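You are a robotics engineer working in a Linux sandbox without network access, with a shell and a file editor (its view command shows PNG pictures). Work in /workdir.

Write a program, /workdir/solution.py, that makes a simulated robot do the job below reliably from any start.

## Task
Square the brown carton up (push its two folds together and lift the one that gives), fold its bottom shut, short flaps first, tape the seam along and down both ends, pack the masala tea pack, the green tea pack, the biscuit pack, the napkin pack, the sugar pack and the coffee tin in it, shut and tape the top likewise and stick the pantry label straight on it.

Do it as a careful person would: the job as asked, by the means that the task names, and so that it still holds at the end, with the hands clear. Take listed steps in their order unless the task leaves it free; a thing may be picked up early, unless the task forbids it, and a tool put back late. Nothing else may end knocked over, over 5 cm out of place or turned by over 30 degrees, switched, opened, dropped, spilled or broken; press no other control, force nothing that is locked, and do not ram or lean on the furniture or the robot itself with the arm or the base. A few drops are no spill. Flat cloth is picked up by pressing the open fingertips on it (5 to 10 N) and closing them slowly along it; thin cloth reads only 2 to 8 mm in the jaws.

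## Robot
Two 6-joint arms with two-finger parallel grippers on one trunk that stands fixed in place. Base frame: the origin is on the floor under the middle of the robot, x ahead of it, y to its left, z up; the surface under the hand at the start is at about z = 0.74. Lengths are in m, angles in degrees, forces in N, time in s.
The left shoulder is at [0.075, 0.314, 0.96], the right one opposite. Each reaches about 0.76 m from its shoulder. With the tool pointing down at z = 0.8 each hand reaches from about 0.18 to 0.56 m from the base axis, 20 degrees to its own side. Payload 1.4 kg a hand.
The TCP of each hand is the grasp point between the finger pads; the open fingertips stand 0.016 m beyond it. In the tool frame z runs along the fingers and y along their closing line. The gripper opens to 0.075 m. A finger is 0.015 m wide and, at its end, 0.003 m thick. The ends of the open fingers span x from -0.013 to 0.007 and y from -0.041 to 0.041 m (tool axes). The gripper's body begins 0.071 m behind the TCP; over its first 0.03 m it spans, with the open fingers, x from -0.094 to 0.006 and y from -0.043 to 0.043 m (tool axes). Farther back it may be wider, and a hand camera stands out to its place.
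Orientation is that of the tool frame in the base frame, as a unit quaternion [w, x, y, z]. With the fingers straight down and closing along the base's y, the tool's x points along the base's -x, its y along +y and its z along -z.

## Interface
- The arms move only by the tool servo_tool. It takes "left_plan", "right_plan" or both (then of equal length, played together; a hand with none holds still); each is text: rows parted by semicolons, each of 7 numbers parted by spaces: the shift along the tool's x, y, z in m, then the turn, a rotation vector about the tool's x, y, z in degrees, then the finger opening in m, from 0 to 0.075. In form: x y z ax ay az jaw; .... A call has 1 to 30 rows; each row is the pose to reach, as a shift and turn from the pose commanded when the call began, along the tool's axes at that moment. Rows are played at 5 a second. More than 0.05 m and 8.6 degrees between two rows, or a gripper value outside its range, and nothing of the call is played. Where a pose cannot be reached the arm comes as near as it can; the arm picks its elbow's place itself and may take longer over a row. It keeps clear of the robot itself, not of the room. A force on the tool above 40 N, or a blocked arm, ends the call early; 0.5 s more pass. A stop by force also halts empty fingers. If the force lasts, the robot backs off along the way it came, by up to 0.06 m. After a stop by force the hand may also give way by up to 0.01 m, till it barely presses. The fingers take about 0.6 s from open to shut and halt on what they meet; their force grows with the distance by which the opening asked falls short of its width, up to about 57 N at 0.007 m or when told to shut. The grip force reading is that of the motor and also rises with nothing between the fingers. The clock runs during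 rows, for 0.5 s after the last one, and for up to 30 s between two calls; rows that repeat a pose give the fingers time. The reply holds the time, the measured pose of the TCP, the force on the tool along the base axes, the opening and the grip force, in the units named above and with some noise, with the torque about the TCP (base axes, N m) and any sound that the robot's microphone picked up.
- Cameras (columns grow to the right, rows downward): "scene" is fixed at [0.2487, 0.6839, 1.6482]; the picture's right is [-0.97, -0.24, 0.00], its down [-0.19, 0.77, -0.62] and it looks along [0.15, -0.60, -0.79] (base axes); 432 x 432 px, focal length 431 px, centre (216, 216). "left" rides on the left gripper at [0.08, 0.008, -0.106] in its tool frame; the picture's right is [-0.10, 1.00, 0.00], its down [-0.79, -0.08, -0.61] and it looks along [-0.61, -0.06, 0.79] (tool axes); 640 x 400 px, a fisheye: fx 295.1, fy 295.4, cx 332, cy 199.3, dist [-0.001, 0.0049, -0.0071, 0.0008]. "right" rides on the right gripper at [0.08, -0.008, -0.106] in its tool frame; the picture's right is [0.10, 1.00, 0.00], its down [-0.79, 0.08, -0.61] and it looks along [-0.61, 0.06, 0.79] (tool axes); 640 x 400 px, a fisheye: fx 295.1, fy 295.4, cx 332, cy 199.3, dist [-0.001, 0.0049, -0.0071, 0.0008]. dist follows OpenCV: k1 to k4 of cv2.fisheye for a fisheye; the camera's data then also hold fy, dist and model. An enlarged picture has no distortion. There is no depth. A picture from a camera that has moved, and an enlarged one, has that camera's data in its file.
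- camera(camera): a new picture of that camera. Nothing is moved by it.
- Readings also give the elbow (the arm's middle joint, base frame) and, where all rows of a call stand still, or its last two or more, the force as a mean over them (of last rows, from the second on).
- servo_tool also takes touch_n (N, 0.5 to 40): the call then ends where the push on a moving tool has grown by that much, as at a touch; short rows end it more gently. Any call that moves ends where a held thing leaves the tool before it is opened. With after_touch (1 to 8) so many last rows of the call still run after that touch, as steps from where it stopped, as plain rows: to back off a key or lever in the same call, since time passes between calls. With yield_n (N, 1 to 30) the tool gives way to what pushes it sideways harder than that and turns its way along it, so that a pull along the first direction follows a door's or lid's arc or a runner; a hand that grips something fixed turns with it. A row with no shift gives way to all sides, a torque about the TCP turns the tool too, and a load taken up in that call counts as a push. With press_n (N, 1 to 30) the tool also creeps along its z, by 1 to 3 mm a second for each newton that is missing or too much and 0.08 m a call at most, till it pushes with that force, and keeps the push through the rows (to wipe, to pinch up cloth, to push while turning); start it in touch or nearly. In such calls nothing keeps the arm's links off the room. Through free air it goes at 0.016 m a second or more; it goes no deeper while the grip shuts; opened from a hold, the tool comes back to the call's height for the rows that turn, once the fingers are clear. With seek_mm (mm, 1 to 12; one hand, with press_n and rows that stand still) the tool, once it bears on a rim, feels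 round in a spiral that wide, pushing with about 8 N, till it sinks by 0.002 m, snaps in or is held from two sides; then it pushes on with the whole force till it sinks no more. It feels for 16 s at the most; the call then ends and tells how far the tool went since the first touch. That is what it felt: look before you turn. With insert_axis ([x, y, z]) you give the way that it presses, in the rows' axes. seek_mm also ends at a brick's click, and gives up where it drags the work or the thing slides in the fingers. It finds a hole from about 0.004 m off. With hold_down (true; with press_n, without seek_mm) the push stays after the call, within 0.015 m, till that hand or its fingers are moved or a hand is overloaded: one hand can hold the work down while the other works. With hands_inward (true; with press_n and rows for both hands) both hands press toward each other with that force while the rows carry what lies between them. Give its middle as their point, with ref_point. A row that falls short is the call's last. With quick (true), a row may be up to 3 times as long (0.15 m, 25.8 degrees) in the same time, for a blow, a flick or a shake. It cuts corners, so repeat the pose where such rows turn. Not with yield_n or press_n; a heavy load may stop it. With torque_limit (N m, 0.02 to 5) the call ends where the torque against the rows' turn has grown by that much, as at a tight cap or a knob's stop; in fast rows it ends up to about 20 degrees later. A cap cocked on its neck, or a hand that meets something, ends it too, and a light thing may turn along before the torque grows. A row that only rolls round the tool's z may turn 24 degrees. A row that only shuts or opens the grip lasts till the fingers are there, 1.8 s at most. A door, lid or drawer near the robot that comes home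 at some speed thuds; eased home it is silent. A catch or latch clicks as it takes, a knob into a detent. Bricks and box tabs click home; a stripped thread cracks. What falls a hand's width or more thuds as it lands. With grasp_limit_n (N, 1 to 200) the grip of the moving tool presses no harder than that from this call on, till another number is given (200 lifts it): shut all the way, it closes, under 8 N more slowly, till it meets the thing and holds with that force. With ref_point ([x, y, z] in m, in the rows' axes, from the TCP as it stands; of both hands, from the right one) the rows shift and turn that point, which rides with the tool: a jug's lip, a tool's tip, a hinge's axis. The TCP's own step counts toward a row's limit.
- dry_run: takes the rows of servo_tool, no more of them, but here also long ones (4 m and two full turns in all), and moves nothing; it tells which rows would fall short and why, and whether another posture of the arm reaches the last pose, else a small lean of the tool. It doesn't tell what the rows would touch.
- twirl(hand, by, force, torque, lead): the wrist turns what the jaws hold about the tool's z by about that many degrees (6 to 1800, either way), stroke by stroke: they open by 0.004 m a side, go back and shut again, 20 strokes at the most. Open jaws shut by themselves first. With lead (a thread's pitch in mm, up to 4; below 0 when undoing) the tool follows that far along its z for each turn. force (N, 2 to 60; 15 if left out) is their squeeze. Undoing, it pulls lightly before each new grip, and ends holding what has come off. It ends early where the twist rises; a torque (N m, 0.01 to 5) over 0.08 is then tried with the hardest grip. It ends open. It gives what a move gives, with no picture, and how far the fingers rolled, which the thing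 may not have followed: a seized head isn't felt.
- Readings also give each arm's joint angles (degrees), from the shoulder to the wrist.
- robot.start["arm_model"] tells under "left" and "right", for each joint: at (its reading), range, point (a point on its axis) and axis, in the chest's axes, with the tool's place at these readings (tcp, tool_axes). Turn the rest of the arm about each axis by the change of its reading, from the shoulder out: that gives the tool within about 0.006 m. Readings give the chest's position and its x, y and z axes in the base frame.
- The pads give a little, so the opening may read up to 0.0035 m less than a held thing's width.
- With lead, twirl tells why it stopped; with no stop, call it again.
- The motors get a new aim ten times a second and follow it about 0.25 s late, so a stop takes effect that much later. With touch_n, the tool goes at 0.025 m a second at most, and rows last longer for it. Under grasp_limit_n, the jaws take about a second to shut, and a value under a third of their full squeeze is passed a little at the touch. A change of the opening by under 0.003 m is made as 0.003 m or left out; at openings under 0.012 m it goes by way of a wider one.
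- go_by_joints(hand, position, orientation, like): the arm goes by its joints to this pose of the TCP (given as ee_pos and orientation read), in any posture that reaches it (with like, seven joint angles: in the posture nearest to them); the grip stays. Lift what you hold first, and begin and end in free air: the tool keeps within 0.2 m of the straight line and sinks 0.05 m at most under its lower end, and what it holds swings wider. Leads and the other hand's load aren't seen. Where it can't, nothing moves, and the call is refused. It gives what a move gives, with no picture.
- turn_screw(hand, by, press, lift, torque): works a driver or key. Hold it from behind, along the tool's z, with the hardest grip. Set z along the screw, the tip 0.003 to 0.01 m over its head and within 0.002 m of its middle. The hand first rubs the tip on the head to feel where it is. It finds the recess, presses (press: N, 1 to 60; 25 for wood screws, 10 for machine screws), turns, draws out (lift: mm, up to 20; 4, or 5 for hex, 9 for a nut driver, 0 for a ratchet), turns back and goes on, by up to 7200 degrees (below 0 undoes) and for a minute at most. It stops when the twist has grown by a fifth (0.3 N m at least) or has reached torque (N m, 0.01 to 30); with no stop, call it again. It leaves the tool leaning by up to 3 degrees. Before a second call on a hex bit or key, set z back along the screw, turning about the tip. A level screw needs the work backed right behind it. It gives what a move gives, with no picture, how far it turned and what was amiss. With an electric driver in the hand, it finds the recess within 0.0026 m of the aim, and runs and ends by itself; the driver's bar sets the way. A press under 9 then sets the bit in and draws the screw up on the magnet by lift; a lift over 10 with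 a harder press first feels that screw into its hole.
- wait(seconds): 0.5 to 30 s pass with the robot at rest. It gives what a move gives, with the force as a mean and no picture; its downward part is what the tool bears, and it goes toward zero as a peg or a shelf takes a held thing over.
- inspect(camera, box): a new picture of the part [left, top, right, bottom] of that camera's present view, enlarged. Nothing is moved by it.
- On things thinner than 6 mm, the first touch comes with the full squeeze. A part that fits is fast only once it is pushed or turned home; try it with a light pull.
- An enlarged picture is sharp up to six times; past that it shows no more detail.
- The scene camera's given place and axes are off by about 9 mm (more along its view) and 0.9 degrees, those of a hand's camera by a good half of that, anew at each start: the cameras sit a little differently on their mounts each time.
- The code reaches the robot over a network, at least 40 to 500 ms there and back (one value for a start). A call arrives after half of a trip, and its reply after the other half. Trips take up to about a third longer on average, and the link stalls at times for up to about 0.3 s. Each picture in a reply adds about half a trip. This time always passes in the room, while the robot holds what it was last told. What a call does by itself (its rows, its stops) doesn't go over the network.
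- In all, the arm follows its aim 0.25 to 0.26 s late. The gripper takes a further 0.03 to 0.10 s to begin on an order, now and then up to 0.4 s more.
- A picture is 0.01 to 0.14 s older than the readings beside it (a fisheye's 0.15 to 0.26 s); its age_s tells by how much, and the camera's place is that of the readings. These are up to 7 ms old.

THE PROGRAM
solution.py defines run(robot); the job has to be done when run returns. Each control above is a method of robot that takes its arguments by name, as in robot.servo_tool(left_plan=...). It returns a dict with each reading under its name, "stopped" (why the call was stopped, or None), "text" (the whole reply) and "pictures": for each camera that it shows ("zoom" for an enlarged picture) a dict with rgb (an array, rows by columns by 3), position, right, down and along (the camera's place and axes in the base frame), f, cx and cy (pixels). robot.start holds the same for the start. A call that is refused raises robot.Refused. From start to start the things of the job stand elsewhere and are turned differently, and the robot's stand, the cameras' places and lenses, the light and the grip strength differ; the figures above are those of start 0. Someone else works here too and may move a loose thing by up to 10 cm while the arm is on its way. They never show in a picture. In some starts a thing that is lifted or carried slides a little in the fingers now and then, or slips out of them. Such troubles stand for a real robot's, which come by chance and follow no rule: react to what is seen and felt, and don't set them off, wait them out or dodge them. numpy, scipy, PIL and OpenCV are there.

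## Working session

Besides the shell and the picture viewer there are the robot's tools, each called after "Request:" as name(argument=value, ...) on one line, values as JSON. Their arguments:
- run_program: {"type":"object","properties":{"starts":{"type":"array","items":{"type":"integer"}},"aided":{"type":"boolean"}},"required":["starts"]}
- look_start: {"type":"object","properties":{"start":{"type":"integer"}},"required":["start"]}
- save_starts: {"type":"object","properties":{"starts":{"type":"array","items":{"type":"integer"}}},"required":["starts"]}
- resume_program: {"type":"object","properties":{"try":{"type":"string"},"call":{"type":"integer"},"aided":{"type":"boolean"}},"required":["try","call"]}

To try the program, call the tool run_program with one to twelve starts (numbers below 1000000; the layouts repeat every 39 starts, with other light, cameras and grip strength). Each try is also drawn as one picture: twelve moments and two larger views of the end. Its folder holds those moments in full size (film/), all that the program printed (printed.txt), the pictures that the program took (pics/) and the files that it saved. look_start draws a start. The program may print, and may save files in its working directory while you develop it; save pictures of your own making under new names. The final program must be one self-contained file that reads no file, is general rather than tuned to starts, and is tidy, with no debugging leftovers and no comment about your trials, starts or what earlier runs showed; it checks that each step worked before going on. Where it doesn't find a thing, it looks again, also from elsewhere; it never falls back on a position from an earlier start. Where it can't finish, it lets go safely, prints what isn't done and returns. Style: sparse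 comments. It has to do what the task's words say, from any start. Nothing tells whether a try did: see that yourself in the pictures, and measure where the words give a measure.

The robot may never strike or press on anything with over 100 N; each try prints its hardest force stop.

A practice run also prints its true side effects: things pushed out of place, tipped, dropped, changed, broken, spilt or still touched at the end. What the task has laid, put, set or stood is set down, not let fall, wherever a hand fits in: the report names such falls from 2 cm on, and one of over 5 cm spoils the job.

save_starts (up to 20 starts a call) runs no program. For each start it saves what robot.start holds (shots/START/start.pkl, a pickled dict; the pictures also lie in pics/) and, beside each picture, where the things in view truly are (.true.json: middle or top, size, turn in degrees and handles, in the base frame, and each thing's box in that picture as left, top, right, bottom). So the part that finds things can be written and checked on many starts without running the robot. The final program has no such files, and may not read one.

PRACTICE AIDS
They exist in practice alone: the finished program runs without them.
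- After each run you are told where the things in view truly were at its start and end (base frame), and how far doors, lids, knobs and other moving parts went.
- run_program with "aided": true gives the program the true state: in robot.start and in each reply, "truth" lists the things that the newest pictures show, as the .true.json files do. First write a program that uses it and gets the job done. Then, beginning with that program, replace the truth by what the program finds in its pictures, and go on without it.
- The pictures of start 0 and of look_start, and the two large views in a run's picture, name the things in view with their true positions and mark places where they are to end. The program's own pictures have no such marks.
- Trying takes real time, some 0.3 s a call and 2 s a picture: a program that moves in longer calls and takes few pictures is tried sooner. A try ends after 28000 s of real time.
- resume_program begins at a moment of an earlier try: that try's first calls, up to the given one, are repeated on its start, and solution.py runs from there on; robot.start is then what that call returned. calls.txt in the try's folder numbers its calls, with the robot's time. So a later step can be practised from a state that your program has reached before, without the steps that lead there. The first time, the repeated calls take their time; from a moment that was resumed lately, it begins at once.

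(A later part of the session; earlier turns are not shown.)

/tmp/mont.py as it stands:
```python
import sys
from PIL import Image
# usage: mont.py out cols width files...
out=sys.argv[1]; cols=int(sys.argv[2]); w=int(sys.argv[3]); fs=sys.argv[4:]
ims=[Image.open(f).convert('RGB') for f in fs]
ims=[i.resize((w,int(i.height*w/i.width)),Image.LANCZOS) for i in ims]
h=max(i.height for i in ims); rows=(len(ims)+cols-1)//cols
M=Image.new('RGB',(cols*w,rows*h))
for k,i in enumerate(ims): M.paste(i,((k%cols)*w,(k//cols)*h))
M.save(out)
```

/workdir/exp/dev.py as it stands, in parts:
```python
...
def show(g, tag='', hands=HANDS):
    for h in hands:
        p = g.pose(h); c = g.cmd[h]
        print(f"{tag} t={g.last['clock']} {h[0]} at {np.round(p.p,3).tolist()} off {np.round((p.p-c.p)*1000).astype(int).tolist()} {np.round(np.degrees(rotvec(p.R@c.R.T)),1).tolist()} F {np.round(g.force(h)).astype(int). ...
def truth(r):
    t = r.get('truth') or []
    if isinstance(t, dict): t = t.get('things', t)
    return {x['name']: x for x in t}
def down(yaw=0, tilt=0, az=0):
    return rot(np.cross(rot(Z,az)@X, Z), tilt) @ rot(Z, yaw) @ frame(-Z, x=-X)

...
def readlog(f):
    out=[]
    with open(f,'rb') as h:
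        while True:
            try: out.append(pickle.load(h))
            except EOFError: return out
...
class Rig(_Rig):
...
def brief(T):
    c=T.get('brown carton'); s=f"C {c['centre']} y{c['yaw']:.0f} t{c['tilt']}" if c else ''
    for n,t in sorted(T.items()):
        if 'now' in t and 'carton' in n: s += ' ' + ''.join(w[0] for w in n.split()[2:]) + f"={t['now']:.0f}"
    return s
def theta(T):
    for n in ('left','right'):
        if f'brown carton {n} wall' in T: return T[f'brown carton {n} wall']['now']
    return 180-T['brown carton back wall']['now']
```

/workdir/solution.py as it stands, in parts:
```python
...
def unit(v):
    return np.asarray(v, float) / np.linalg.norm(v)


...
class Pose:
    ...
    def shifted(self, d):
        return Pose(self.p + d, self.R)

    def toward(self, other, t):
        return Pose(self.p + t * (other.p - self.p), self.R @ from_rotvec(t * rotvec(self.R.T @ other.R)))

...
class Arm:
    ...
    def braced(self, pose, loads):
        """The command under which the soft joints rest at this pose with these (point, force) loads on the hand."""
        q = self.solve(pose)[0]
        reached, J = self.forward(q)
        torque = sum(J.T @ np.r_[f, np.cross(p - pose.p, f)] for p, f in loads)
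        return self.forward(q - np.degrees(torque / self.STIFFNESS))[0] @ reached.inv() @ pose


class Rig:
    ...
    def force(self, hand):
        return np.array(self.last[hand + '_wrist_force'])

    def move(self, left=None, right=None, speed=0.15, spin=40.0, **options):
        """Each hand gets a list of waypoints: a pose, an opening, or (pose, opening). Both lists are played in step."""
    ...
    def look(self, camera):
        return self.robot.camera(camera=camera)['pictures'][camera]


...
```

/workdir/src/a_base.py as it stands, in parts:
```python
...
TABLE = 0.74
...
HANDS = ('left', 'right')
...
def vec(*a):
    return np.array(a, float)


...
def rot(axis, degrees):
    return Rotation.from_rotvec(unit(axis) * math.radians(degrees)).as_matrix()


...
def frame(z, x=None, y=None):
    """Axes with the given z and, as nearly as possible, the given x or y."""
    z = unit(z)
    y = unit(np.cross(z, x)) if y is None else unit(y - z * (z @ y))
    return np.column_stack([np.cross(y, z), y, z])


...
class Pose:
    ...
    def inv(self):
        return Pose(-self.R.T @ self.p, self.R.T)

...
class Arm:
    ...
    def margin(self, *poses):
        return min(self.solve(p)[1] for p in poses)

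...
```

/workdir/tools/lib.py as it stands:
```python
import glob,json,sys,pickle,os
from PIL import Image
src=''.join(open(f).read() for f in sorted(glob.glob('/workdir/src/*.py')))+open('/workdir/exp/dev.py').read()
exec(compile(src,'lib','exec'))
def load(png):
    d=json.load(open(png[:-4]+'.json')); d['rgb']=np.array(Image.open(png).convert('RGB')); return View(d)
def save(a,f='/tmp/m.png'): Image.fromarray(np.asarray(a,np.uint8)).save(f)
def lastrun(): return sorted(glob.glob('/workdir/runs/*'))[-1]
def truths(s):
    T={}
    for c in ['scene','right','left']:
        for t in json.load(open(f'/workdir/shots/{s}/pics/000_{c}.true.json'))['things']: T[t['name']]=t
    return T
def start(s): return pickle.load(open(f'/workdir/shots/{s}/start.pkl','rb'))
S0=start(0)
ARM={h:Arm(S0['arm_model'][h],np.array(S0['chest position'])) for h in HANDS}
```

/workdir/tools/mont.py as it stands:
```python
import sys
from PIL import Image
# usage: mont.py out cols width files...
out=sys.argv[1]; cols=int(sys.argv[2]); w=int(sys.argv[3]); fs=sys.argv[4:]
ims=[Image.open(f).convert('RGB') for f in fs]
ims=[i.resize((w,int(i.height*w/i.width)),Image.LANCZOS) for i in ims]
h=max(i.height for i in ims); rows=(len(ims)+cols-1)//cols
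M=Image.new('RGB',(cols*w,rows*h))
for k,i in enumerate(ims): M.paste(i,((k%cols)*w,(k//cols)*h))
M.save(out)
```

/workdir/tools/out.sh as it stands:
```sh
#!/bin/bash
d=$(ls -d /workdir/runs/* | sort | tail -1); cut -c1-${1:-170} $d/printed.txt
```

View /tmp/m.png

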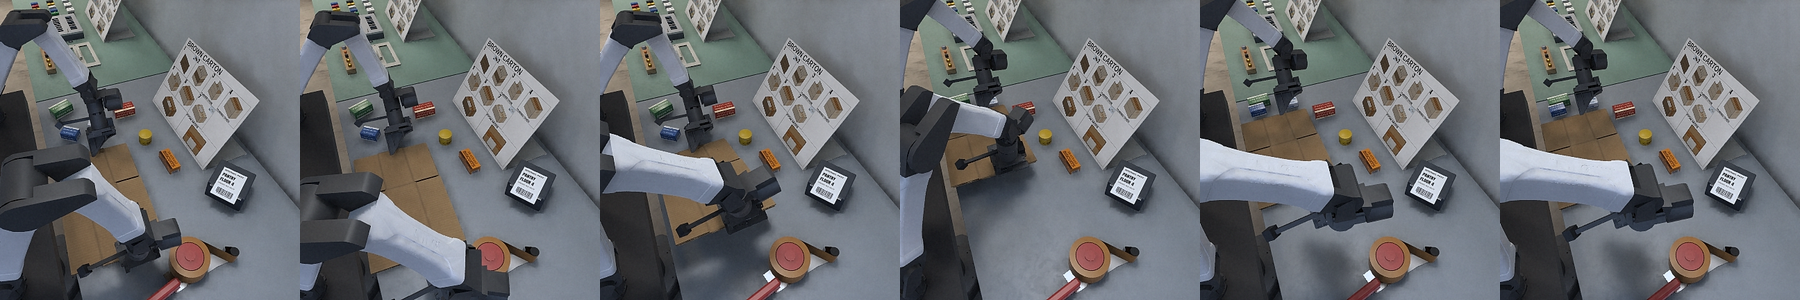

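```bash
cd /workdir; cat >> tools/lib.py <<'E'
ITEMS=['masala tea pack','green tea pack','biscuit pack','napkin pack','sugar pack','coffee tin']
def carton0(s):
    T=truths(s)
    if 'brown carton' in T: c=T['brown carton']; return Pose([*c['centre'][:2],TABLE],rot(Z,c['yaw']+90))
    for n,off in (('left wall',(0,.04)),('back wall',(0,-.17))):
        t=T.get('brown carton '+n)
        if t:
            R=rot(Z,math.degrees(math.atan2(-t['axis'][1],-t['axis'][0]))); return Pose(vec(*t['centre'][:2],TABLE)-R@vec(*off,0),R)
E
python3 - <<'E'
exec(open('tools/lib.py').read())
import cv2
img=np.full((640,900,3),255,np.uint8)
def px(p): return (int(500-p[1]*900),int(460-p[0]*900))
rows=[]
for s in range(39):
    T=truths(s); C0=carton0(s)
    if C0 is None: print('none',s); continue
    C=C0.inv(); n=0
    for k in ITEMS+['pantry label']:
        if k not in T: continue
        n+=1
        t=T[k]; R=rot(Z,t['yaw']); a,b=np.array(t['size'][:2])/2
        P=C@np.array([np.array(t['centre'])+R@vec(i*a,j*b,0) for i,j in((1,1),(1,-1),(-1,-1),(-1,1))])
        cv2.polylines(img,[np.array([px(p) for p in P])],True,(200,0,0) if k in ITEMS else (0,0,200))
    rows.append(f"{s}:{C0.p[0]:.2f},{C0.p[1]:.2f},{math.degrees(math.atan2(C0.R[1,0],C0.R[0,0])):.0f}")
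cv2.polylines(img,[np.array([px(p) for p in ((.135,.125),(.135,-.295),(-.135,-.295),(-.135,.125))])],True,(0,150,0),2)
save(img)
print(' '.join(rows))
E
```

```text
0:0.36,-0.03,15 1:0.47,-0.02,-1 2:0.33,-0.12,0 3:0.33,-0.02,-3 4:0.42,-0.10,20 5:0.37,-0.04,8 6:0.43,0.00,0 7:0.38,-0.10,17 8:0.42,-0.11,8 9:0.27,-0.06,4 10:0.43,0.03,6 11:0.43,-0.06,-8 12:0.44,-0.03,0 13:0.46,-0.08,6 14:0.43,-0.15,0 15:0.36,0.03,9 16:0.44,-0.10,22 17:0.48,-0.12,0 18:0.34,-0.06,9 19:0.37,-0.12,2 20:0.52,-0.09,-4 21:0.46,-0.21,-2 22:0.41,0.06,-28 23:0.48,-0.02,0 24:0.34,-0.02,18 25:0.43,-0.05,-2 26:0.42,-0.09,-1 27:0.48,-0.15,-4 28:0.46,-0.08,-9 29:0.35,-0.10,7 30:0.44,-0.06,-1 31:0.39,-0.09,13 32:0.43,-0.13,21 33:0.36,-0.00,-6 34:0.49,-0.15,13 35:0.35,-0.12,10 36:0.48,-0.02,0 37:0.34,-0.04,13 38:0.41,-0.08,-5
```

View /tmp/m.png

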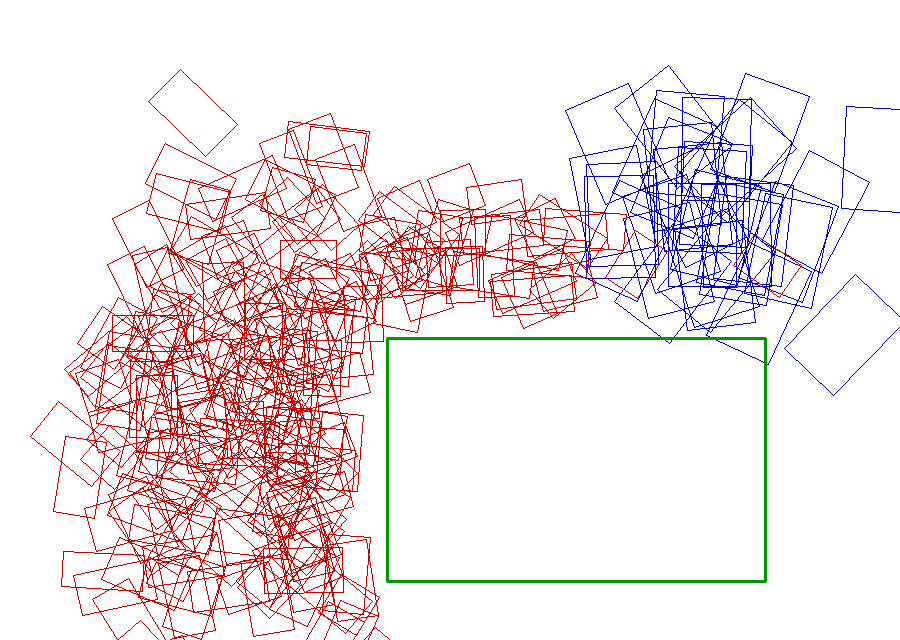

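```bash
cd /workdir; python3 - <<'E'
exec(open('tools/lib.py').read())
def hand(h,c,phi,gam,flip,yaw=0):
    s=1 if h=='left' else -1
    u=rot(Y,phi)@Z
    z=-(math.cos(math.radians(gam))*s*Y+math.sin(math.radians(gam))*u)
    R=rot(Z,yaw)@frame(z,x=flip*u)
    return Pose(c+rot(Z,yaw)@(s*0.125*Y)-0.016*R[:,2],R)
for gam in (20,35):
  for flip in (1,-1):
    print('gam',gam,'flip',flip,'(camera up)' if flip>0 else '(camera down)')
    for z in (0.83,0.90):
      for x,y in ((.30,-.12),(.36,-.12),(.42,-.12),(.48,-.12),(.36,0),(.36,-.22),(.48,-.22)):
        ok=[phi for phi in range(-180,181,5) if min(ARM[h].margin(hand(h,vec(x,y,z),phi,gam,flip)) for h in HANDS)>3]
        rs=[];
        for p in ok:
            if rs and p==rs[-1][1]+5: rs[-1][1]=p
            else: rs.append([p,p])
        print('  ',(x,y,z),rs,end='')
      print()
E
```

```text
gam 20 flip 1 (camera up)
   (0.3, -0.12, 0.83) []   (0.36, -0.12, 0.83) [[-50, -45]]   (0.42, -0.12, 0.83) [[-70, -40]]   (0.48, -0.12, 0.83) [[-75, -35]]   (0.36, 0, 0.83) [[-65, 60]]   (0.36, -0.22, 0.83) []   (0.48, -0.22, 0.83) []
   (0.3, -0.12, 0.9) [[-55, -50]]   (0.36, -0.12, 0.9) [[-70, -45]]   (0.42, -0.12, 0.9) [[-75, -40]]   (0.48, -0.12, 0.9) [[-75, -35]]   (0.36, 0, 0.9) [[-75, 50]]   (0.36, -0.22, 0.9) []   (0.48, -0.22, 0.9) []
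gam 20 flip -1 (camera down)
   (0.3, -0.12, 0.83) []   (0.36, -0.12, 0.83) []   (0.42, -0.12, 0.83) []   (0.48, -0.12, 0.83) []   (0.36, 0, 0.83) [[-55, 50]]   (0.36, -0.22, 0.83) []   (0.48, -0.22, 0.83) []
   (0.3, -0.12, 0.9) []   (0.36, -0.12, 0.9) []   (0.42, -0.12, 0.9) []   (0.48, -0.12, 0.9) []   (0.36, 0, 0.9) [[-70, 40]]   (0.36, -0.22, 0.9) []   (0.48, -0.22, 0.9) []
gam 35 flip 1 (camera up)
   (0.3, -0.12, 0.83) []   (0.36, -0.12, 0.83) [[-55, -40]]   (0.42, -0.12, 0.83) [[-65, -30]]   (0.48, -0.12, 0.83) [[-80, -15]]   (0.36, 0, 0.83) [[-60, 55]]   (0.36, -0.22, 0.83) [[-65, -55]]   (0.48, -0.22, 0.83) [[-80, -45]]
   (0.3, -0.12, 0.9) [[-60, -50]]   (0.36, -0.12, 0.9) [[-70, -40]]   (0.42, -0.12, 0.9) [[-80, -30]]   (0.48, -0.12, 0.9) [[-90, -15]]   (0.36, 0, 0.9) [[-70, 45]]   (0.36, -0.22, 0.9) [[-80, -55]]   (0.48, -0.22, 0.9) [[-80, -45]]
gam 35 flip -1 (camera down)
   (0.3, -0.12, 0.83) [[5, 35]]   (0.36, -0.12, 0.83) [[-10, 25]]   (0.42, -0.12, 0.83) [[-65, 20]]   (0.48, -0.12, 0.83) [[-70, 10]]   (0.36, 0, 0.83) [[-55, 45]]   (0.36, -0.22, 0.83) []   (0.48, -0.22, 0.83) []
   (0.3, -0.12, 0.9) [[5, 20]]   (0.36, -0.12, 0.9) [[-10, 15]]   (0.42, -0.12, 0.9) [[-75, 10]]   (0.48, -0.12, 0.9) [[-80, 0]]   (0.36, 0, 0.9) [[-60, 35]]   (0.36, -0.22, 0.9) []   (0.48, -0.22, 0.9) []
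```

```bash
cd /workdir; cat > /tmp/ik.py <<'E'
exec(open('tools/lib.py').read())
def hand(h,c,phi,gam,roll,yaw=0):
    s=1 if h=='left' else -1
    u=rot(Y,phi)@Z
    z=-(math.cos(math.radians(gam))*s*Y+math.sin(math.radians(gam))*u)
    R=rot(Z,yaw)@frame(z,x=-np.cross(Y,u))@rot(Z,s*roll)
    return Pose(c+rot(Z,yaw)@(s*0.125*Y)-0.016*R[:,2],R)
def ranges(ok):
    rs=[]
    for p in ok:
        if rs and p==rs[-1][1]+5: rs[-1][1]=p
        else: rs.append([p,p])
    return ','.join(f'{a}..{b}' for a,b in rs) or '-'
for gam,roll in ((45,0),(55,0),(45,45),(45,-45)):
    print('gam',gam,'roll',roll)
    for z in (0.83,0.90):
      for x,y in ((.28,-.12),(.34,-.12),(.40,-.12),(.48,-.12),(.34,-.05),(.42,-.05),(.36,-.22),(.48,-.22)):
        print(' ',(x,y),'|'.join(ranges([phi for phi in range(-180,181,5) if ARM[h].margin(hand(h,vec(x,y,z),phi,gam,roll))>3]) for h in HANDS),end='')
      print()
E
python3 /tmp/ik.py
```

```text
gam 45 roll 0
  (0.28, -0.12) -60..70|-60..45  (0.34, -0.12) -65..55|-75..35  (0.4, -0.12) -70..40|-75..20  (0.48, -0.12) -80..15|-80..5  (0.34, -0.05) -65..50|-60..40  (0.42, -0.05) -70..35|-70..25  (0.36, -0.22) -75..55|-80..15  (0.48, -0.22) -90..5|-85..-5
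  (0.28, -0.12) -80..65|-70..30  (0.34, -0.12) -80..50|-75..20  (0.4, -0.12) -85..35|-85..10  (0.48, -0.12) -90..10|-85..0  (0.34, -0.05) -75..45|-70..30  (0.42, -0.05) -80..25|-80..20  (0.36, -0.22) -85..50|-80..0  (0.48, -0.22) -95..0|-90..-15
gam 55 roll 0
  (0.28, -0.12) -70..60|-50..45  (0.34, -0.12) -70..45|-60..35  (0.4, -0.12) -75..30|-70..25  (0.48, -0.12) -80..10|-75..10  (0.34, -0.05) -65..45|-55..40  (0.42, -0.05) -70..30|-70..25  (0.36, -0.22) -80..35|-80..20  (0.48, -0.22) -90..0|-80..0
  (0.28, -0.12) -80..50|-60..30  (0.34, -0.12) -80..40|-70..20  (0.4, -0.12) -85..25|-80..15  (0.48, -0.12) -90..5|-85..0  (0.34, -0.05) -75..35|-65..30  (0.42, -0.05) -80..20|-80..15  (0.36, -0.22) -90..30|-85..5  (0.48, -0.22) -95..-5|-85..-10
gam 45 roll 45
  (0.28, -0.12) -65..65|-50..45  (0.34, -0.12) -65..55|-60..30  (0.4, -0.12) -70..40|-70..20  (0.48, -0.12) -80..15|-75..10  (0.34, -0.05) -60..50|-50..40  (0.42, -0.05) -70..30|-70..25  (0.36, -0.22) -75..45|-65..15  (0.48, -0.22) -85..5|-85..0
  (0.28, -0.12) -75..60|-65..25  (0.34, -0.12) -80..45|-65..20  (0.4, -0.12) -80..35|-80..10  (0.48, -0.12) -85..10|-85..0  (0.34, -0.05) -70..40|-60..30  (0.42, -0.05) -80..25|-80..15  (0.36, -0.22) -85..45|-65..0  (0.48, -0.22) -95..0|-85..-10
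gam 45 roll -45
  (0.28, -0.12) -55..70|-75..50  (0.34, -0.12) -60..60|-75..35  (0.4, -0.12) -70..45|-75..25  (0.48, -0.12) -80..25|-80..10  (0.34, -0.05) -60..55|-65..45  (0.42, -0.05) -70..40|-70..30  (0.36, -0.22) -75..60|-80..15  (0.48, -0.22) -85..15|-85..-5
  (0.28, -0.12) -75..65|-75..35  (0.34, -0.12) -75..55|-80..25  (0.4, -0.12) -80..40|-85..15  (0.48, -0.12) -90..20|-85..0  (0.34, -0.05) -75..45|-75..35  (0.42, -0.05) -80..30|-80..20  (0.36, -0.22) -85..55|-80..0  (0.48, -0.22) -95..15|-90..-15
```

```bash
cd /workdir
cat > exp/steps.py <<'E'

def rep(g,tag,cam=None):
    T=truth(g.robot.camera(camera=cam) if cam else g.last)
    print(tag,np.round(g.force('left')).astype(int).tolist(),np.round(g.force('right')).astype(int).tolist(),brief(T),(g.ended or '')[:70])
    return T
def square(g,C):
    W=0.04
    def tip(y,z,tilt,side=0):
        R = C.R @ rot(X, tilt) @ down()
        return Pose(C @ vec(0,y,z) - 0.016*R[:,2]+side*R[:,1], R)
    def rtip(y,z,tilt,F,d=None):
        d=unit(vec(0,y-0.125,z)) if d is None else unit(d)
        return g.arm['right'].braced(tip(y,z,tilt,W/2),[(C@vec(0,y,z),F*C.R@d)])
    def arc(a,F,dy=0,tilt=30):
        ca,sa = math.cos(math.radians(a)), math.sin(math.radians(a))
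        return rtip(-0.125+dy-0.17*ca,0.004+0.17*sa,tilt,F,vec(0,-0.25-0.17*ca,0.17*sa) if a<=100 else vec(0,-0.1,1))
    tl,tr=-35,30
    g.move(left=(tip(0.133,0.10,tl),0), right=(rtip(-0.315,0.10,tr,0),W))
    g.look('scene')
    g.move(left=tip(0.133,-0.004,tl), right=rtip(-0.315,0.01,tr,0), speed=0.08)
    g.move(right=rtip(-0.28,0.011,tr,0), speed=0.03)
    g.move(right=rtip(-0.29,0.03,tr,11), speed=0.05); rep(g,'pop')
    g.move(right=[arc(a,F,0.005,30+a/8) for a,F in ((15,10),(30,7),(45,5),(65,4),(85,4),(100,4))], speed=0.08); rep(g,'100')
    g.move(right=arc(102,7,0.005,40)); rep(g,104)
    g.move(left=tip(0.22,0.1,-45))
    g.move(right=[arc(a,7,0.005,35) for a in (120,135,138)], speed=0.08); rep(g,135)
    g.move(right=[arc(a,1,0.005,35) for a in (135,120,105,90)], speed=0.08)
    g.move(right=g.cmd['right'].shifted(vec(0,-0.06,0.05)), speed=0.08)
    return rep(g,'free','scene')
def clamp(g,h,M,phi,gap=0,F=0,gam=50):
    s=1 if h=='left' else -1
    u=rot(Y,phi)@Z
    R=M.R@frame(-(math.cos(math.radians(gam))*s*Y+math.sin(math.radians(gam))*u),x=-np.cross(Y,u))
    p=M@(s*(0.128+gap)*Y)
    return g.arm[h].braced(Pose(p-0.016*R[:,2],R),[(p,s*F*M.R[:,1]-0.08*F*Z)])
def turn(g,M0,M1,a,b,lift=0.17,F=6):
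    both=lambda f,**k: g.move(**{h:f(h) for h in HANDS},**k)
    both(lambda h:[(clamp(g,h,M0.shifted(0.1*Z),a,0.05),0),clamp(g,h,M0,a,0.03)])
    both(lambda h:[clamp(g,h,M0,a),clamp(g,h,M0,a,0,F)],speed=0.04); rep(g,'clamp')
    def at(t):
        M=M0.toward(M1,t); M.p[2]=TABLE+lift; return M
    both(lambda h:[clamp(g,h,at(t),a+(b-a)*t,0,F) for t in np.linspace(0,1,10)],speed=0.08,spin=30); rep(g,'turned','scene')
    both(lambda h:[clamp(g,h,M1,b,0,F)]*2,speed=0.05); rep(g,'down')
    both(lambda h:[clamp(g,h,M1,b),clamp(g,h,M1,b,0.04),clamp(g,h,M1.shifted(0.06*Z),b,0.06)],speed=0.08)
    return rep(g,'free','scene')
E
cat > mk.sh <<'E'
#!/bin/bash
cd /workdir; cat src/*.py exp/dev.py exp/steps.py "$1" > solution.py; python3 -m py_compile solution.py
E
cat > exp/e6.py <<'E'
def run(robot):
    g = Rig(robot)
    c = truth(robot.start)['brown carton']
    C = Pose([*c['centre'][:2], TABLE], rot(Z, c['yaw']+90))
    T=square(g,C)
    c=T['brown carton']; C = Pose([*c['centre'][:2], TABLE], rot(Z, c['yaw']+90))
    M0=Pose(C@vec(0,-0.085*math.cos(math.radians(theta(T))),0.087),C.R)
    M1=Pose([0.34,-0.11,TABLE+0.133])
    turn(g,M0,M1,-60,30)
    g.move(left=g.cmd['left'].shifted(0.02*Y))
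    for n,t in truth(robot.camera(camera='left')).items(): print(n,t)
    g.look('right')
E
./mk.sh exp/e6.py
```

```text
(no output)
```

Request:
run_program(starts=[3], aided=true)

```text
start 3: the program ran to its end; ended at 43 s after 22 calls; force stops 0; side effects: st carton left top is still touched; picture: runs/019_start3/film.png
truly, at the start (base frame, m): brown carton middle [0.328, -0.017, 0.742], turned -93.0 degrees; masala tea pack middle [0.52, 0.28, 0.76], turned -1.0 degrees; brown carton inside top [0.284, -0.015, 0.828], turned -93.0 degrees; green tea pack middle [0.282, 0.382, 0.76], turned -158.0 degrees; biscuit pack middle [0.581, -0.032, 0.755], turned -87.0 degrees; napkin pack middle [0.407, 0.249, 0.753], turned 154.0 degrees; sugar pack middle [0.286, 0.231, 0.757], turned 143.0 degrees; coffee tin middle [0.544, 0.103, 0.76], turned 125.0 degrees; pantry label middle [0.687, -0.228, 0.815], turned -55.0 degrees; brown carton front bottom flap middle [0.235, -0.013, 0.742], turned to 0.0 degrees (shut 90.0, open 0.0); brown carton left bottom flap middle [0.24, 0.027, 0.749], turned to 0.0 degrees (shut 90.0, open 0.0); brown carton left wall middle [0.33, 0.023, 0.749], turned to 2.0 degrees (shut 90.0, open 0.0); brown carton back bottom flap middle [0.227, -0.183, 0.752], turned to 0.0 degrees (shut 90.0, open 0.0); brown carton back wall middle [0.321, -0.187, 0.752], turned to 178.0 degrees (shut 90.0, open 0.0); brown carton left top flap middle [0.42, 0.019, 0.749], turned to 0.0 degrees (shut 90.0, open 0.0); brown carton front top flap middle [0.422, -0.021, 0.742], turned to 0.0 degrees (shut 90.0, open 0.0)
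truly, at the end (base frame, m): brown carton middle [0.34, 0.093, 0.743], turned -71.0 degrees; masala tea pack middle [0.52, 0.28, 0.76], turned -1.0 degrees; brown carton inside top [0.3, 0.079, 0.831], turned -71.0 degrees; green tea pack middle [0.282, 0.382, 0.76], turned -158.0 degrees; biscuit pack middle [0.581, -0.032, 0.755], turned -87.0 degrees; napkin pack middle [0.389, 0.284, 0.753], turned 172.0 degrees; sugar pack middle [0.28, 0.245, 0.757], turned 137.0 degrees; coffee tin middle [0.544, 0.103, 0.76], turned 125.0 degrees; pantry label middle [0.687, -0.228, 0.815], turned -55.0 degrees; brown carton back wall middle [0.382, -0.02, 0.867], turned to 134.8 degrees (shut 90.0, open 0.0); brown carton left wall middle [0.32, 0.156, 0.806], turned to 45.2 degrees (shut 90.0, open 0.0); brown carton left top flap middle [0.406, 0.185, 0.804], turned to 0.4 degrees (shut 90.0, open 0.0); brown carton back top flap middle [0.47, 0.01, 0.864], turned to 1.5 degrees (shut 90.0, open 0.0); brown carton left bottom flap middle [0.235, 0.127, 0.808], turned to 0.0 degrees (shut 90.0, open 0.0); brown carton back bottom flap middle [0.293, -0.05, 0.869], turned to 0.0 degrees (shut 90.0, open 0.0); brown carton front top flap middle [0.429, 0.123, 0.742], turned to 1.3 degrees (shut 90.0, open 0.0)
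truly, parts that move: brown carton front bottom flap turns from 90 (shut) to 0 (open) degrees: 0 at the start, 0 to 0.4 on the way, 0.4 at the end; brown carton left bottom flap turns from 90 (shut) to 0 (open) degrees: 0 at the start, 0 to 0 on the way, 0 at the end; brown carton left wall turns from 90 (shut) to 0 (open) degrees: 2 at the start, 2 to 135 on the way, 45.2 at the end; brown carton back bottom flap turns from 90 (shut) to 0 (open) degrees: 0 at the start, 0 to 0 on the way, 0 at the end; brown carton back wall turns from 90 (shut) to 0 (open) degrees: 178 at the start, 45 to 178 on the way, 134.8 at the end; brown carton left top flap turns from 90 (shut) to 0 (open) degrees: 0 at the start, 0 to 0.6 on the way, 0.4 at the end; brown carton front top flap turns from 90 (shut) to 0 (open) degrees: 0 at the start, 0 to 1.3 on the way, 1.3 at the end; brown carton right wall turns from 90 (shut) to 0 (open) degrees: 2 at the start, 2 to 74.1 on the way, 67 at the end
84, 0.753], 'size': [0.088, 0.05, 0.026], 'yaw': 172.0, 'tilt': 0, 'foot_top_z': [0.74, 0.766]}
sugar pack {'name': 'sugar pack', 'centre': [0.28, 0.245, 0.757], 'size': [0.062, 0.042, 0.034], 'yaw': 137.0, 'tilt': 0, 'foot_top_z': [0.74, 0.774]}
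coffee tin {'name': 'coffee tin', 'centre': [0.544, 0.103, 0.76], 'size': [0.05, 0.05, 0.041], 'yaw': 125.0, 'tilt': 0, 'foot_top_z': [0.74, 0.781]}
pantry label {'name': 'pantry label', 'centre': [0.687, -0.228, 0.815], 'size': [0.076, 0.114, 0.0], 'yaw': -55.0, 'tilt': 0, 'foot_top_z': [0.814, 0.816]}
brown carton back wall {'name': 'brown carton back wall', 'centre': [0.382, -0.02, 0.867], 'moves': 'turns', 'axis': [-0.95, -0.32, 0.02], 'pivot': [0.422, -0.138, 0.865], 'now': 134.8, 'shut_open': [90.0, 0.0]}
brown carton left wall {'name': 'brown carton left wall', 'centre': [0.32, 0.156, 0.807], 'moves': 'turns', 'axis': [-0.95, -0.32, 0.02], 'pivot': [0.341, 0.099, 0.866], 'now': 45.2, 'shut_open': [90.0, 0.0]}
brown carton left top flap {'name': 'brown carton left top flap', 'centre': [0.406, 0.185, 0.804], 'handles': [[0.438, 0.196, 0.803]], 'moves': 'turns', 'axis': [-0.24, 0.66, -0.71], 'pivot': [0.365, 0.171, 0.805], 'now': 0.4, 'shut_open': [90.0, 0.0]}
brown carton back top flap {'name': 'brown carton back top flap', 'centre': [0.47, 0.01, 0.864], 'handles': [[0.503, 0.022, 0.862]], 'moves': 'turns', 'axis': [-0.32, 0.95, 0.0], 'pivot': [0.43, -0.003, 0.866], 'now': 1.5, 'shut_open': [90.0, 0.0]}
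brown carton left bottom flap {'name': 'brown carton left bottom flap', 'centre': [0.235, 0.127, 0.808], 'handles': [[0.209, 0.098, 0.829]], 'moves': 'turns', 'axis': [0.24, -0.66, 0.71], 'pivot': [0.276, 0.141, 0.808], 'now': 0.0, 'shut_open': [90.0, 0.0]}
brown carton back bottom flap {'name': 'brown carton back bottom flap', 'centre': [0.293, -0.05, 0.869], 'handles': [[0.273, -0.1, 0.87]], 'moves': 'turns', 'axis': [0.32, -0.95, 0.0], 'pivot': [0.334, -0.036, 0.868], 'now': 0.0, 'shut_open': [90.0, 0.0]}
brown carton front top flap {'name': 'brown carton front top flap', 'centre': [0.429, 0.123, 0.742], 'handles': [[0.462, 0.134, 0.742]], 'moves': 'turns', 'axis': [0.32, -0.95, 0.0], 'pivot': [0.388, 0.109, 0.742], 'now': 1.3, 'shut_open': [90.0, 0.0]}
brown carton front bottom flap {'name': 'brown carton front bottom flap', 'centre': [0.252, 0.062, 0.745], 'handles': [[0.206, 0.09, 0.746]], 'moves': 'turns', 'axis': [-0.32, 0.95, 0.0], 'pivot': [0.293, 0.076, 0.744], 'now': 0.4, 'shut_open': [90.0, 0.0]}
```

```bash
cd /workdir; tools/out.sh 150 | head -10; python3 tools/mont.py /tmp/m.png 6 250 runs/019_start3/film/*.png; ls runs/019_start3/film
```

```text
pop [0, 1, 4] [0, -6, -1] C [0.326, -0.004, 0.748] y-93 t3 bbf=0 btf=0 bw=178 ftf=0 lbf=0 ltf=0 lw=2 
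100 [0, 2, 2] [0, -2, 1] C [0.328, -0.005, 0.743] y-92 t1 bbf=0 btf=0 bw=81 ftf=0 lbf=0 ltf=0 lw=99 
104 [0, 1, 2] [3, -1, 7] C [0.328, -0.006, 0.743] y-92 t1 bbf=0 btf=0 bw=80 ftf=-0 lbf=0 ltf=0 lw=100 
135 [0, 3, -3] [-2, -7, 11] C [0.328, -0.016, 0.742] y-92 t0 bbf=0 btf=0 bw=45 fbf=0 lbf=0 ltf=0 lw=135 
free [0, 0, -1] [-3, 1, -2] C [0.328, -0.017, 0.742] y-92 t0 bbf=0 btf=0 bw=106 lbf=-0 ltf=0 lw=74 rw=74 
clamp [0, 1, 1] [-2, 1, -2] C [0.328, -0.017, 0.742] y-92 t0 bw=106 lbf=-0 ltf=0 lw=74 rbf=-0 rtf=-0 rw=74 right hand out of reach, approached as far 
turned [-7, 2, 1] [-3, 1, 0] C [0.33, 0.007, 0.742] y-93 t0 bbf=0 btf=1 bw=108 lbf=-0 ltf=0 lw=72 rw=72 right hand out of reach, approached as far as 
down [0, -2, 6] [-1, 1, 1] C [0.33, 0.008, 0.746] y-93 t4 bbf=0 btf=7 bw=113 lbf=0 ltf=1 lw=67 rw=67 
free [2, -2, 1] [-2, 1, -1] C [0.337, 0.08, 0.743] y-77 t1 bbf=0 btf=2 bw=134 ftf=1 lbf=0 ltf=0 lw=46 right hand out of reach, approached as far as th
masala tea pack {'name': 'masala tea pack', 'centre': [0.52, 0.28, 0.76], 'size': [0.085, 0.046, 0.04], 'yaw': -1.0, 'tilt': 0, 'foot_top_z': [0.74, 0
00_0s.png
01_3s.png
02_9s.png
03_9s.png
04_15s.png
05_22s.png
06_25s.png
07_35s.png
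08_36s.png
09_36s.png
10_40s.png
11_43s.png
```

View /workdir/runs/019_start3/film.png

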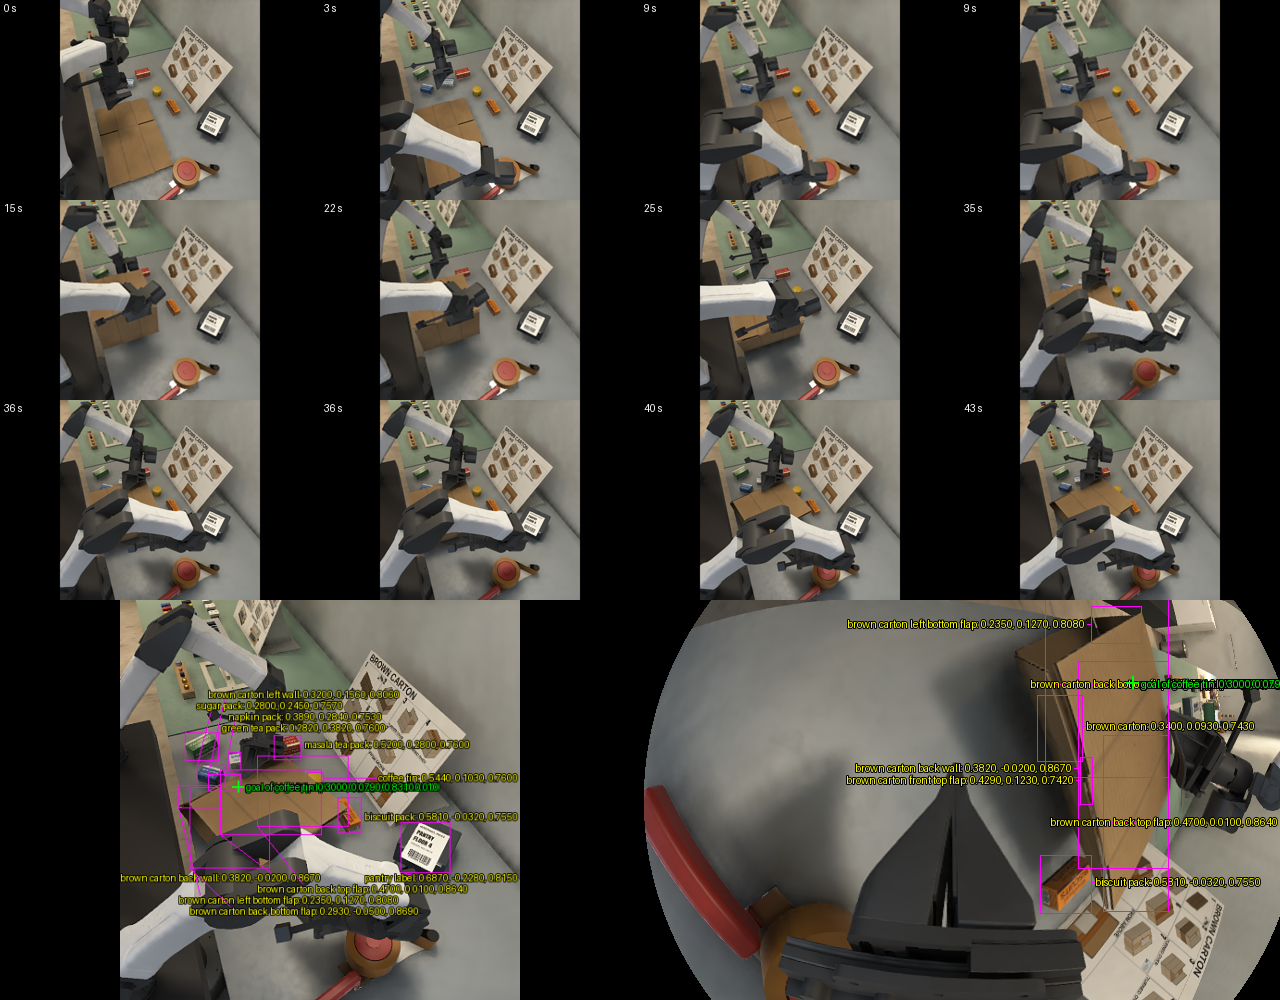

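```bash
cd /workdir; python3 - <<'E'
s=open('exp/steps.py').read()
i=s.index('def clamp(')
s=s[:i]+'''def clamp(g,h,M,phi,gap=0,F=0,gam=50):
    s=1 if h=='left' else -1
    u=rot(Y,phi)@Z
    R=M.R@frame(-(math.cos(math.radians(gam))*s*Y+math.sin(math.radians(gam))*u),x=-np.cross(Y,u))
    p=M@(s*(0.128+gap)*Y)
    return g.arm[h].braced(Pose(p-0.016*R[:,2],R),[(p,s*F*M.R[:,1]-0.08*F*Z)])
def must(g,*a,**k):
    if g.move(*a,**k): show(g,'STOP'); raise SystemExit(g.ended)
def turn(g,M0,M1,by=90,lift=0.17,F=6):
    both=lambda f,**k: must(g,**{h:f(h) for h in HANDS},**k)
    def at(t):
        M=M0.toward(M1,t); M.p[2]=TABLE+lift; return M
    A={}
    for h in HANDS:
        m,a,gam=max((g.arm[h].margin(clamp(g,h,M0,a,0.03,0,gam),clamp(g,h,M0,a,0,F,gam),clamp(g,h,at(1),a+by,0,F,gam),clamp(g,h,M1,a+by,0.04,0,gam)),a,gam) for a in np.arange(-30,16,5)-by/2 for gam in (40,45,50))
        A[h]=a,gam; print(h,round(m),a,gam)
    c=lambda h,M,t,gap=0,F=0: clamp(g,h,M,A[h][0]+by*t,gap,F,A[h][1])
    both(lambda h:[(clamp(g,h,M0.shifted(0.1*Z),-20,0.05),0),c(h,M0,0,0.03)])
    both(lambda h:[c(h,M0,0),c(h,M0,0,0,F)],speed=0.04); rep(g,'clamp')
    both(lambda h:[c(h,at(t),t,0,F) for t in np.linspace(0,1,10)],speed=0.08,spin=30); rep(g,'turned','scene')
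    both(lambda h:[c(h,M1,1,0,F)]*2,speed=0.05); rep(g,'down')
    both(lambda h:[c(h,M1,1),c(h,M1,1,0.03),clamp(g,h,M1.shifted(0.06*Z),0,0.06)],speed=0.08)
    return rep(g,'free','scene')
'''
open('exp/steps.py','w').write(s)
E
cat > exp/e6.py <<'E'
def run(robot):
    g = Rig(robot)
    c = truth(robot.start)['brown carton']
    C = Pose([*c['centre'][:2], TABLE], rot(Z, c['yaw']+90))
    T=square(g,C)
    c=T['brown carton']; C = Pose([*c['centre'][:2], TABLE], rot(Z, c['yaw']+90))
    M0=Pose(C@vec(0,-0.085*math.cos(math.radians(theta(T))),0.087),C.R)
    M1=Pose([0.34,-0.11,TABLE+0.133])
    turn(g,M0,M1)
    g.move(left=g.cmd['left'].shifted(0.02*Y))
    for n,t in truth(robot.camera(camera='left')).items():
        if 'carton' in n: print(n,t.get('centre'),t.get('pivot'))
    g.look('right')
E
./mk.sh exp/e6.py
```

```text
(no output)
```

Request:
run_program(starts=[3], aided=true)

```text
start 3: the program ran to its end; ended at 44 s after 22 calls; force stops 0; side effects: none; picture: runs/020_start3/film.png
truly, at the start (base frame, m): brown carton middle [0.328, -0.017, 0.742], turned -93.0 degrees; masala tea pack middle [0.52, 0.28, 0.76], turned -1.0 degrees; brown carton inside top [0.284, -0.015, 0.828], turned -93.0 degrees; green tea pack middle [0.282, 0.382, 0.76], turned -158.0 degrees; biscuit pack middle [0.581, -0.032, 0.755], turned -87.0 degrees; napkin pack middle [0.407, 0.249, 0.753], turned 154.0 degrees; sugar pack middle [0.286, 0.231, 0.757], turned 143.0 degrees; coffee tin middle [0.544, 0.103, 0.76], turned 125.0 degrees; pantry label middle [0.687, -0.228, 0.815], turned -55.0 degrees; brown carton front bottom flap middle [0.235, -0.013, 0.742], turned to 0.0 degrees (shut 90.0, open 0.0); brown carton left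 bottom flap middle [0.24, 0.027, 0.749], turned to 0.0 degrees (shut 90.0, open 0.0); brown carton left wall middle [0.33, 0.023, 0.749], turned to 2.0 degrees (shut 90.0, open 0.0); brown carton back bottom flap middle [0.227, -0.183, 0.752], turned to 0.0 degrees (shut 90.0, open 0.0); brown carton back wall middle [0.321, -0.187, 0.752], turned to 178.0 degrees (shut 90.0, open 0.0); brown carton left top flap middle [0.42, 0.019, 0.749], turned to 0.0 degrees (shut 90.0, open 0.0); brown carton front top flap middle [0.422, -0.021, 0.742], turned to 0.0 degrees (shut 90.0, open 0.0)
truly, at the end (base frame, m): brown carton middle [0.323, 0.065, 0.742], turned -88.0 degrees; masala tea pack middle [0.52, 0.28, 0.76], turned -1.0 degrees; brown carton inside top [0.279, 0.064, 0.828], turned -88.0 degrees; green tea pack middle [0.282, 0.382, 0.76], turned -158.0 degrees; biscuit pack middle [0.581, -0.032, 0.755], turned -87.0 degrees; napkin pack middle [0.407, 0.249, 0.753], turned 154.0 degrees; sugar pack middle [0.286, 0.231, 0.757], turned 143.0 degrees; coffee tin middle [0.544, 0.103, 0.76], turned 125.0 degrees; pantry label middle [0.687, -0.228, 0.815], turned -55.0 degrees; brown carton left wall middle [0.321, 0.132, 0.806], turned to 45.6 degrees (shut 90.0, open 0.0); brown carton left top flap middle [0.411, 0.135, 0.805], turned to 0.8 degrees (shut 90.0, open 0.0); brown carton left bottom flap middle [0.231, 0.129, 0.806], turned to 0.0 degrees (shut 90.0, open 0.0); brown carton back wall middle [0.327, -0.054, 0.867], turned to 134.4 degrees (shut 90.0, open 0.0); brown carton back top flap middle [0.421, -0.05, 0.867], turned to 0.1 degrees (shut 90.0, open 0.0); brown carton back bottom flap middle [0.234, -0.057, 0.867], turned to 0.2 degrees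 (shut 90.0, open 0.0); brown carton front top flap middle [0.417, 0.068, 0.742], turned to 0.3 degrees (shut 90.0, open 0.0)
truly, parts that move: brown carton front bottom flap turns from 90 (shut) to 0 (open) degrees: 0 at the start, 0 to 0.1 on the way, 0.1 at the end; brown carton left bottom flap turns from 90 (shut) to 0 (open) degrees: 0 at the start, 0 to 0 on the way, 0 at the end; brown carton left wall turns from 90 (shut) to 0 (open) degrees: 2 at the start, 2 to 135 on the way, 45.6 at the end; brown carton back bottom flap turns from 90 (shut) to 0 (open) degrees: 0 at the start, 0 to 0.2 on the way, 0.2 at the end; brown carton back wall turns from 90 (shut) to 0 (open) degrees: 178 at the start, 45 to 178 on the way, 134.4 at the end; brown carton left top flap turns from 90 (shut) to 0 (open) degrees: 0 at the start, 0 to 0.8 on the way, 0.8 at the end; brown carton front top flap turns from 90 (shut) to 0 (open) degrees: 0 at the start, 0 to 0.3 on the way, 0.3 at the end; brown carton right wall turns from 90 (shut) to 0 (open) degrees: 2 at the start, 2 to 75.1 on the way, 64.2 at the end
pop [1, 1, 4] [-3, -4, 1] C [0.326, -0.004, 0.748] y-93 t3 bbf=0 btf=0 bw=178 ftf=0 lbf=0 ltf=0 lw=2 
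100 [0, 2, 2] [-2, -2, 0] C [0.328, -0.006, 0.743] y-92 t1 bbf=0 btf=0 bw=81 ftf=0 lbf=0 ltf=0 lw=99 
104 [0, 1, 1] [-1, -1, 6] C [0.328, -0.006, 0.743] y-92 t1 bbf=0 btf=0 bw=80 ftf=0 lbf=0 ltf=1 lw=100 
135 [0, 3, -3] [-1, -7, 12] C [0.328, -0.017, 0.742] y-92 t0 bbf=0 btf=0 bw=45 fbf=0 lbf=0 ltf=1 lw=135 
free [1, 1, -1] [-4, 1, -2] C [0.328, -0.017, 0.742] y-92 t0 bbf=0 btf=0 bw=106 lbf=-0 ltf=1 lw=74 rw=74 
left 15 -45.0 40
right -1 -65.0 40
clamp [0, 6, 1] [0, -7, 3] C [0.328, -0.014, 0.742] y-92 t0 bw=105 lbf=-0 ltf=1 lw=75 rbf=-0 rtf=-0 rw=75 
turned [-3, 1, 0] [-3, 1, 1] C [0.327, 0.006, 0.742] y-94 t0 bbf=0 btf=0 bw=116 ftf=0 lbf=0 ltf=1 lw=64 
down [-4, 0, 3] [0, 1, 1] C [0.325, 0.019, 0.742] y-92 t0 bbf=0 btf=0 bw=129 ftf=0 lbf=0 ltf=1 lw=51 
free [-2, 0, -1] [5, -2, 0] C [0.323, 0.065, 0.742] y-88 t0 bbf=0 btf=0 bw=134 ftf=0 lbf=0 ltf=1 lw=46 
brown carton [0.323, 0.065, 0.742] None
brown carton inside None None
brown carton left wall [0.321, 0.132, 0.806] [0.323, 0.071, 0.865]
brown carton left top flap [0.411, 0.135, 0.805] [0.368, 0.134, 0.806]
brown carton left bottom flap [0.231, 0.129, 0.806] [0.274, 0.13, 0.806]
brown carton back wall [0.327, -0.054, 0.867] [0.332, -0.179, 0.865]
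brown carton back top flap [0.421, -0.05, 0.867] [0.378, -0.052, 0.867]
brown carton back bottom flap [0.234, -0.057, 0.867] [0.277, -0.055, 0.867]
brown carton front top flap [0.417, 0.068, 0.742] [0.374, 0.067, 0.742]
```

```bash
cd /workdir; python3 - <<'E'
exec(open('tools/lib.py').read())
for e in readlog(lastrun()+'/log.pkl')[-5:]:
    r=e[1]
    for h in HANDS:
        w,x,y,z=r[h+'_orientation']; P=Pose(r[h+'_ee_pos'],Rotation.from_quat([x,y,z,w]).as_matrix())
        print(r['clock'],h,np.round(P@vec(0,0,.016),3),np.round(Pose(*e[0][h])@vec(0,0,.016),3),np.round(P.R[:,2],2),r[h+'_gripper_width'],r['stopped'])
E
python3 tools/mont.py /tmp/m.png 3 500 $(ls runs/020_start3/film/*.png | tail -n 6)
```

```text
30.1 left [0.336 0.087 0.834] [0.326 0.073 0.84 ] [ 0.44 -0.79 -0.43] 0.0 None
30.1 right [ 0.322 -0.167  0.826] [ 0.312 -0.154  0.833] [ 0.61  0.75 -0.27] 0.0 None
35.7 left [0.341 0.007 0.921] [0.34  0.006 0.92 ] [-0.44 -0.79 -0.42] 0.0 None
35.7 right [ 0.341 -0.219  0.923] [ 0.342 -0.222  0.922] [-0.24  0.81 -0.53] 0.0 None
38.0 left [0.342 0.005 0.891] [0.34  0.005 0.884] [-0.44 -0.8  -0.4 ] 0.0 None
38.0 right [ 0.343 -0.219  0.887] [ 0.342 -0.222  0.885] [-0.24  0.81 -0.53] 0.0 None
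41.0 left [0.341 0.078 0.932] [0.34  0.078 0.933] [-0.01 -0.64 -0.76] 0.0 None
41.0 right [ 0.339 -0.294  0.932] [ 0.34  -0.298  0.933] [ 0.02  0.65 -0.76] 0.0 None
42.4 left [0.342 0.098 0.932] [0.34  0.098 0.933] [ 0.   -0.64 -0.77] 0.0 None
42.4 right [ 0.339 -0.295  0.932] [ 0.34  -0.298  0.933] [ 0.02  0.65 -0.76] 0.0 None
```

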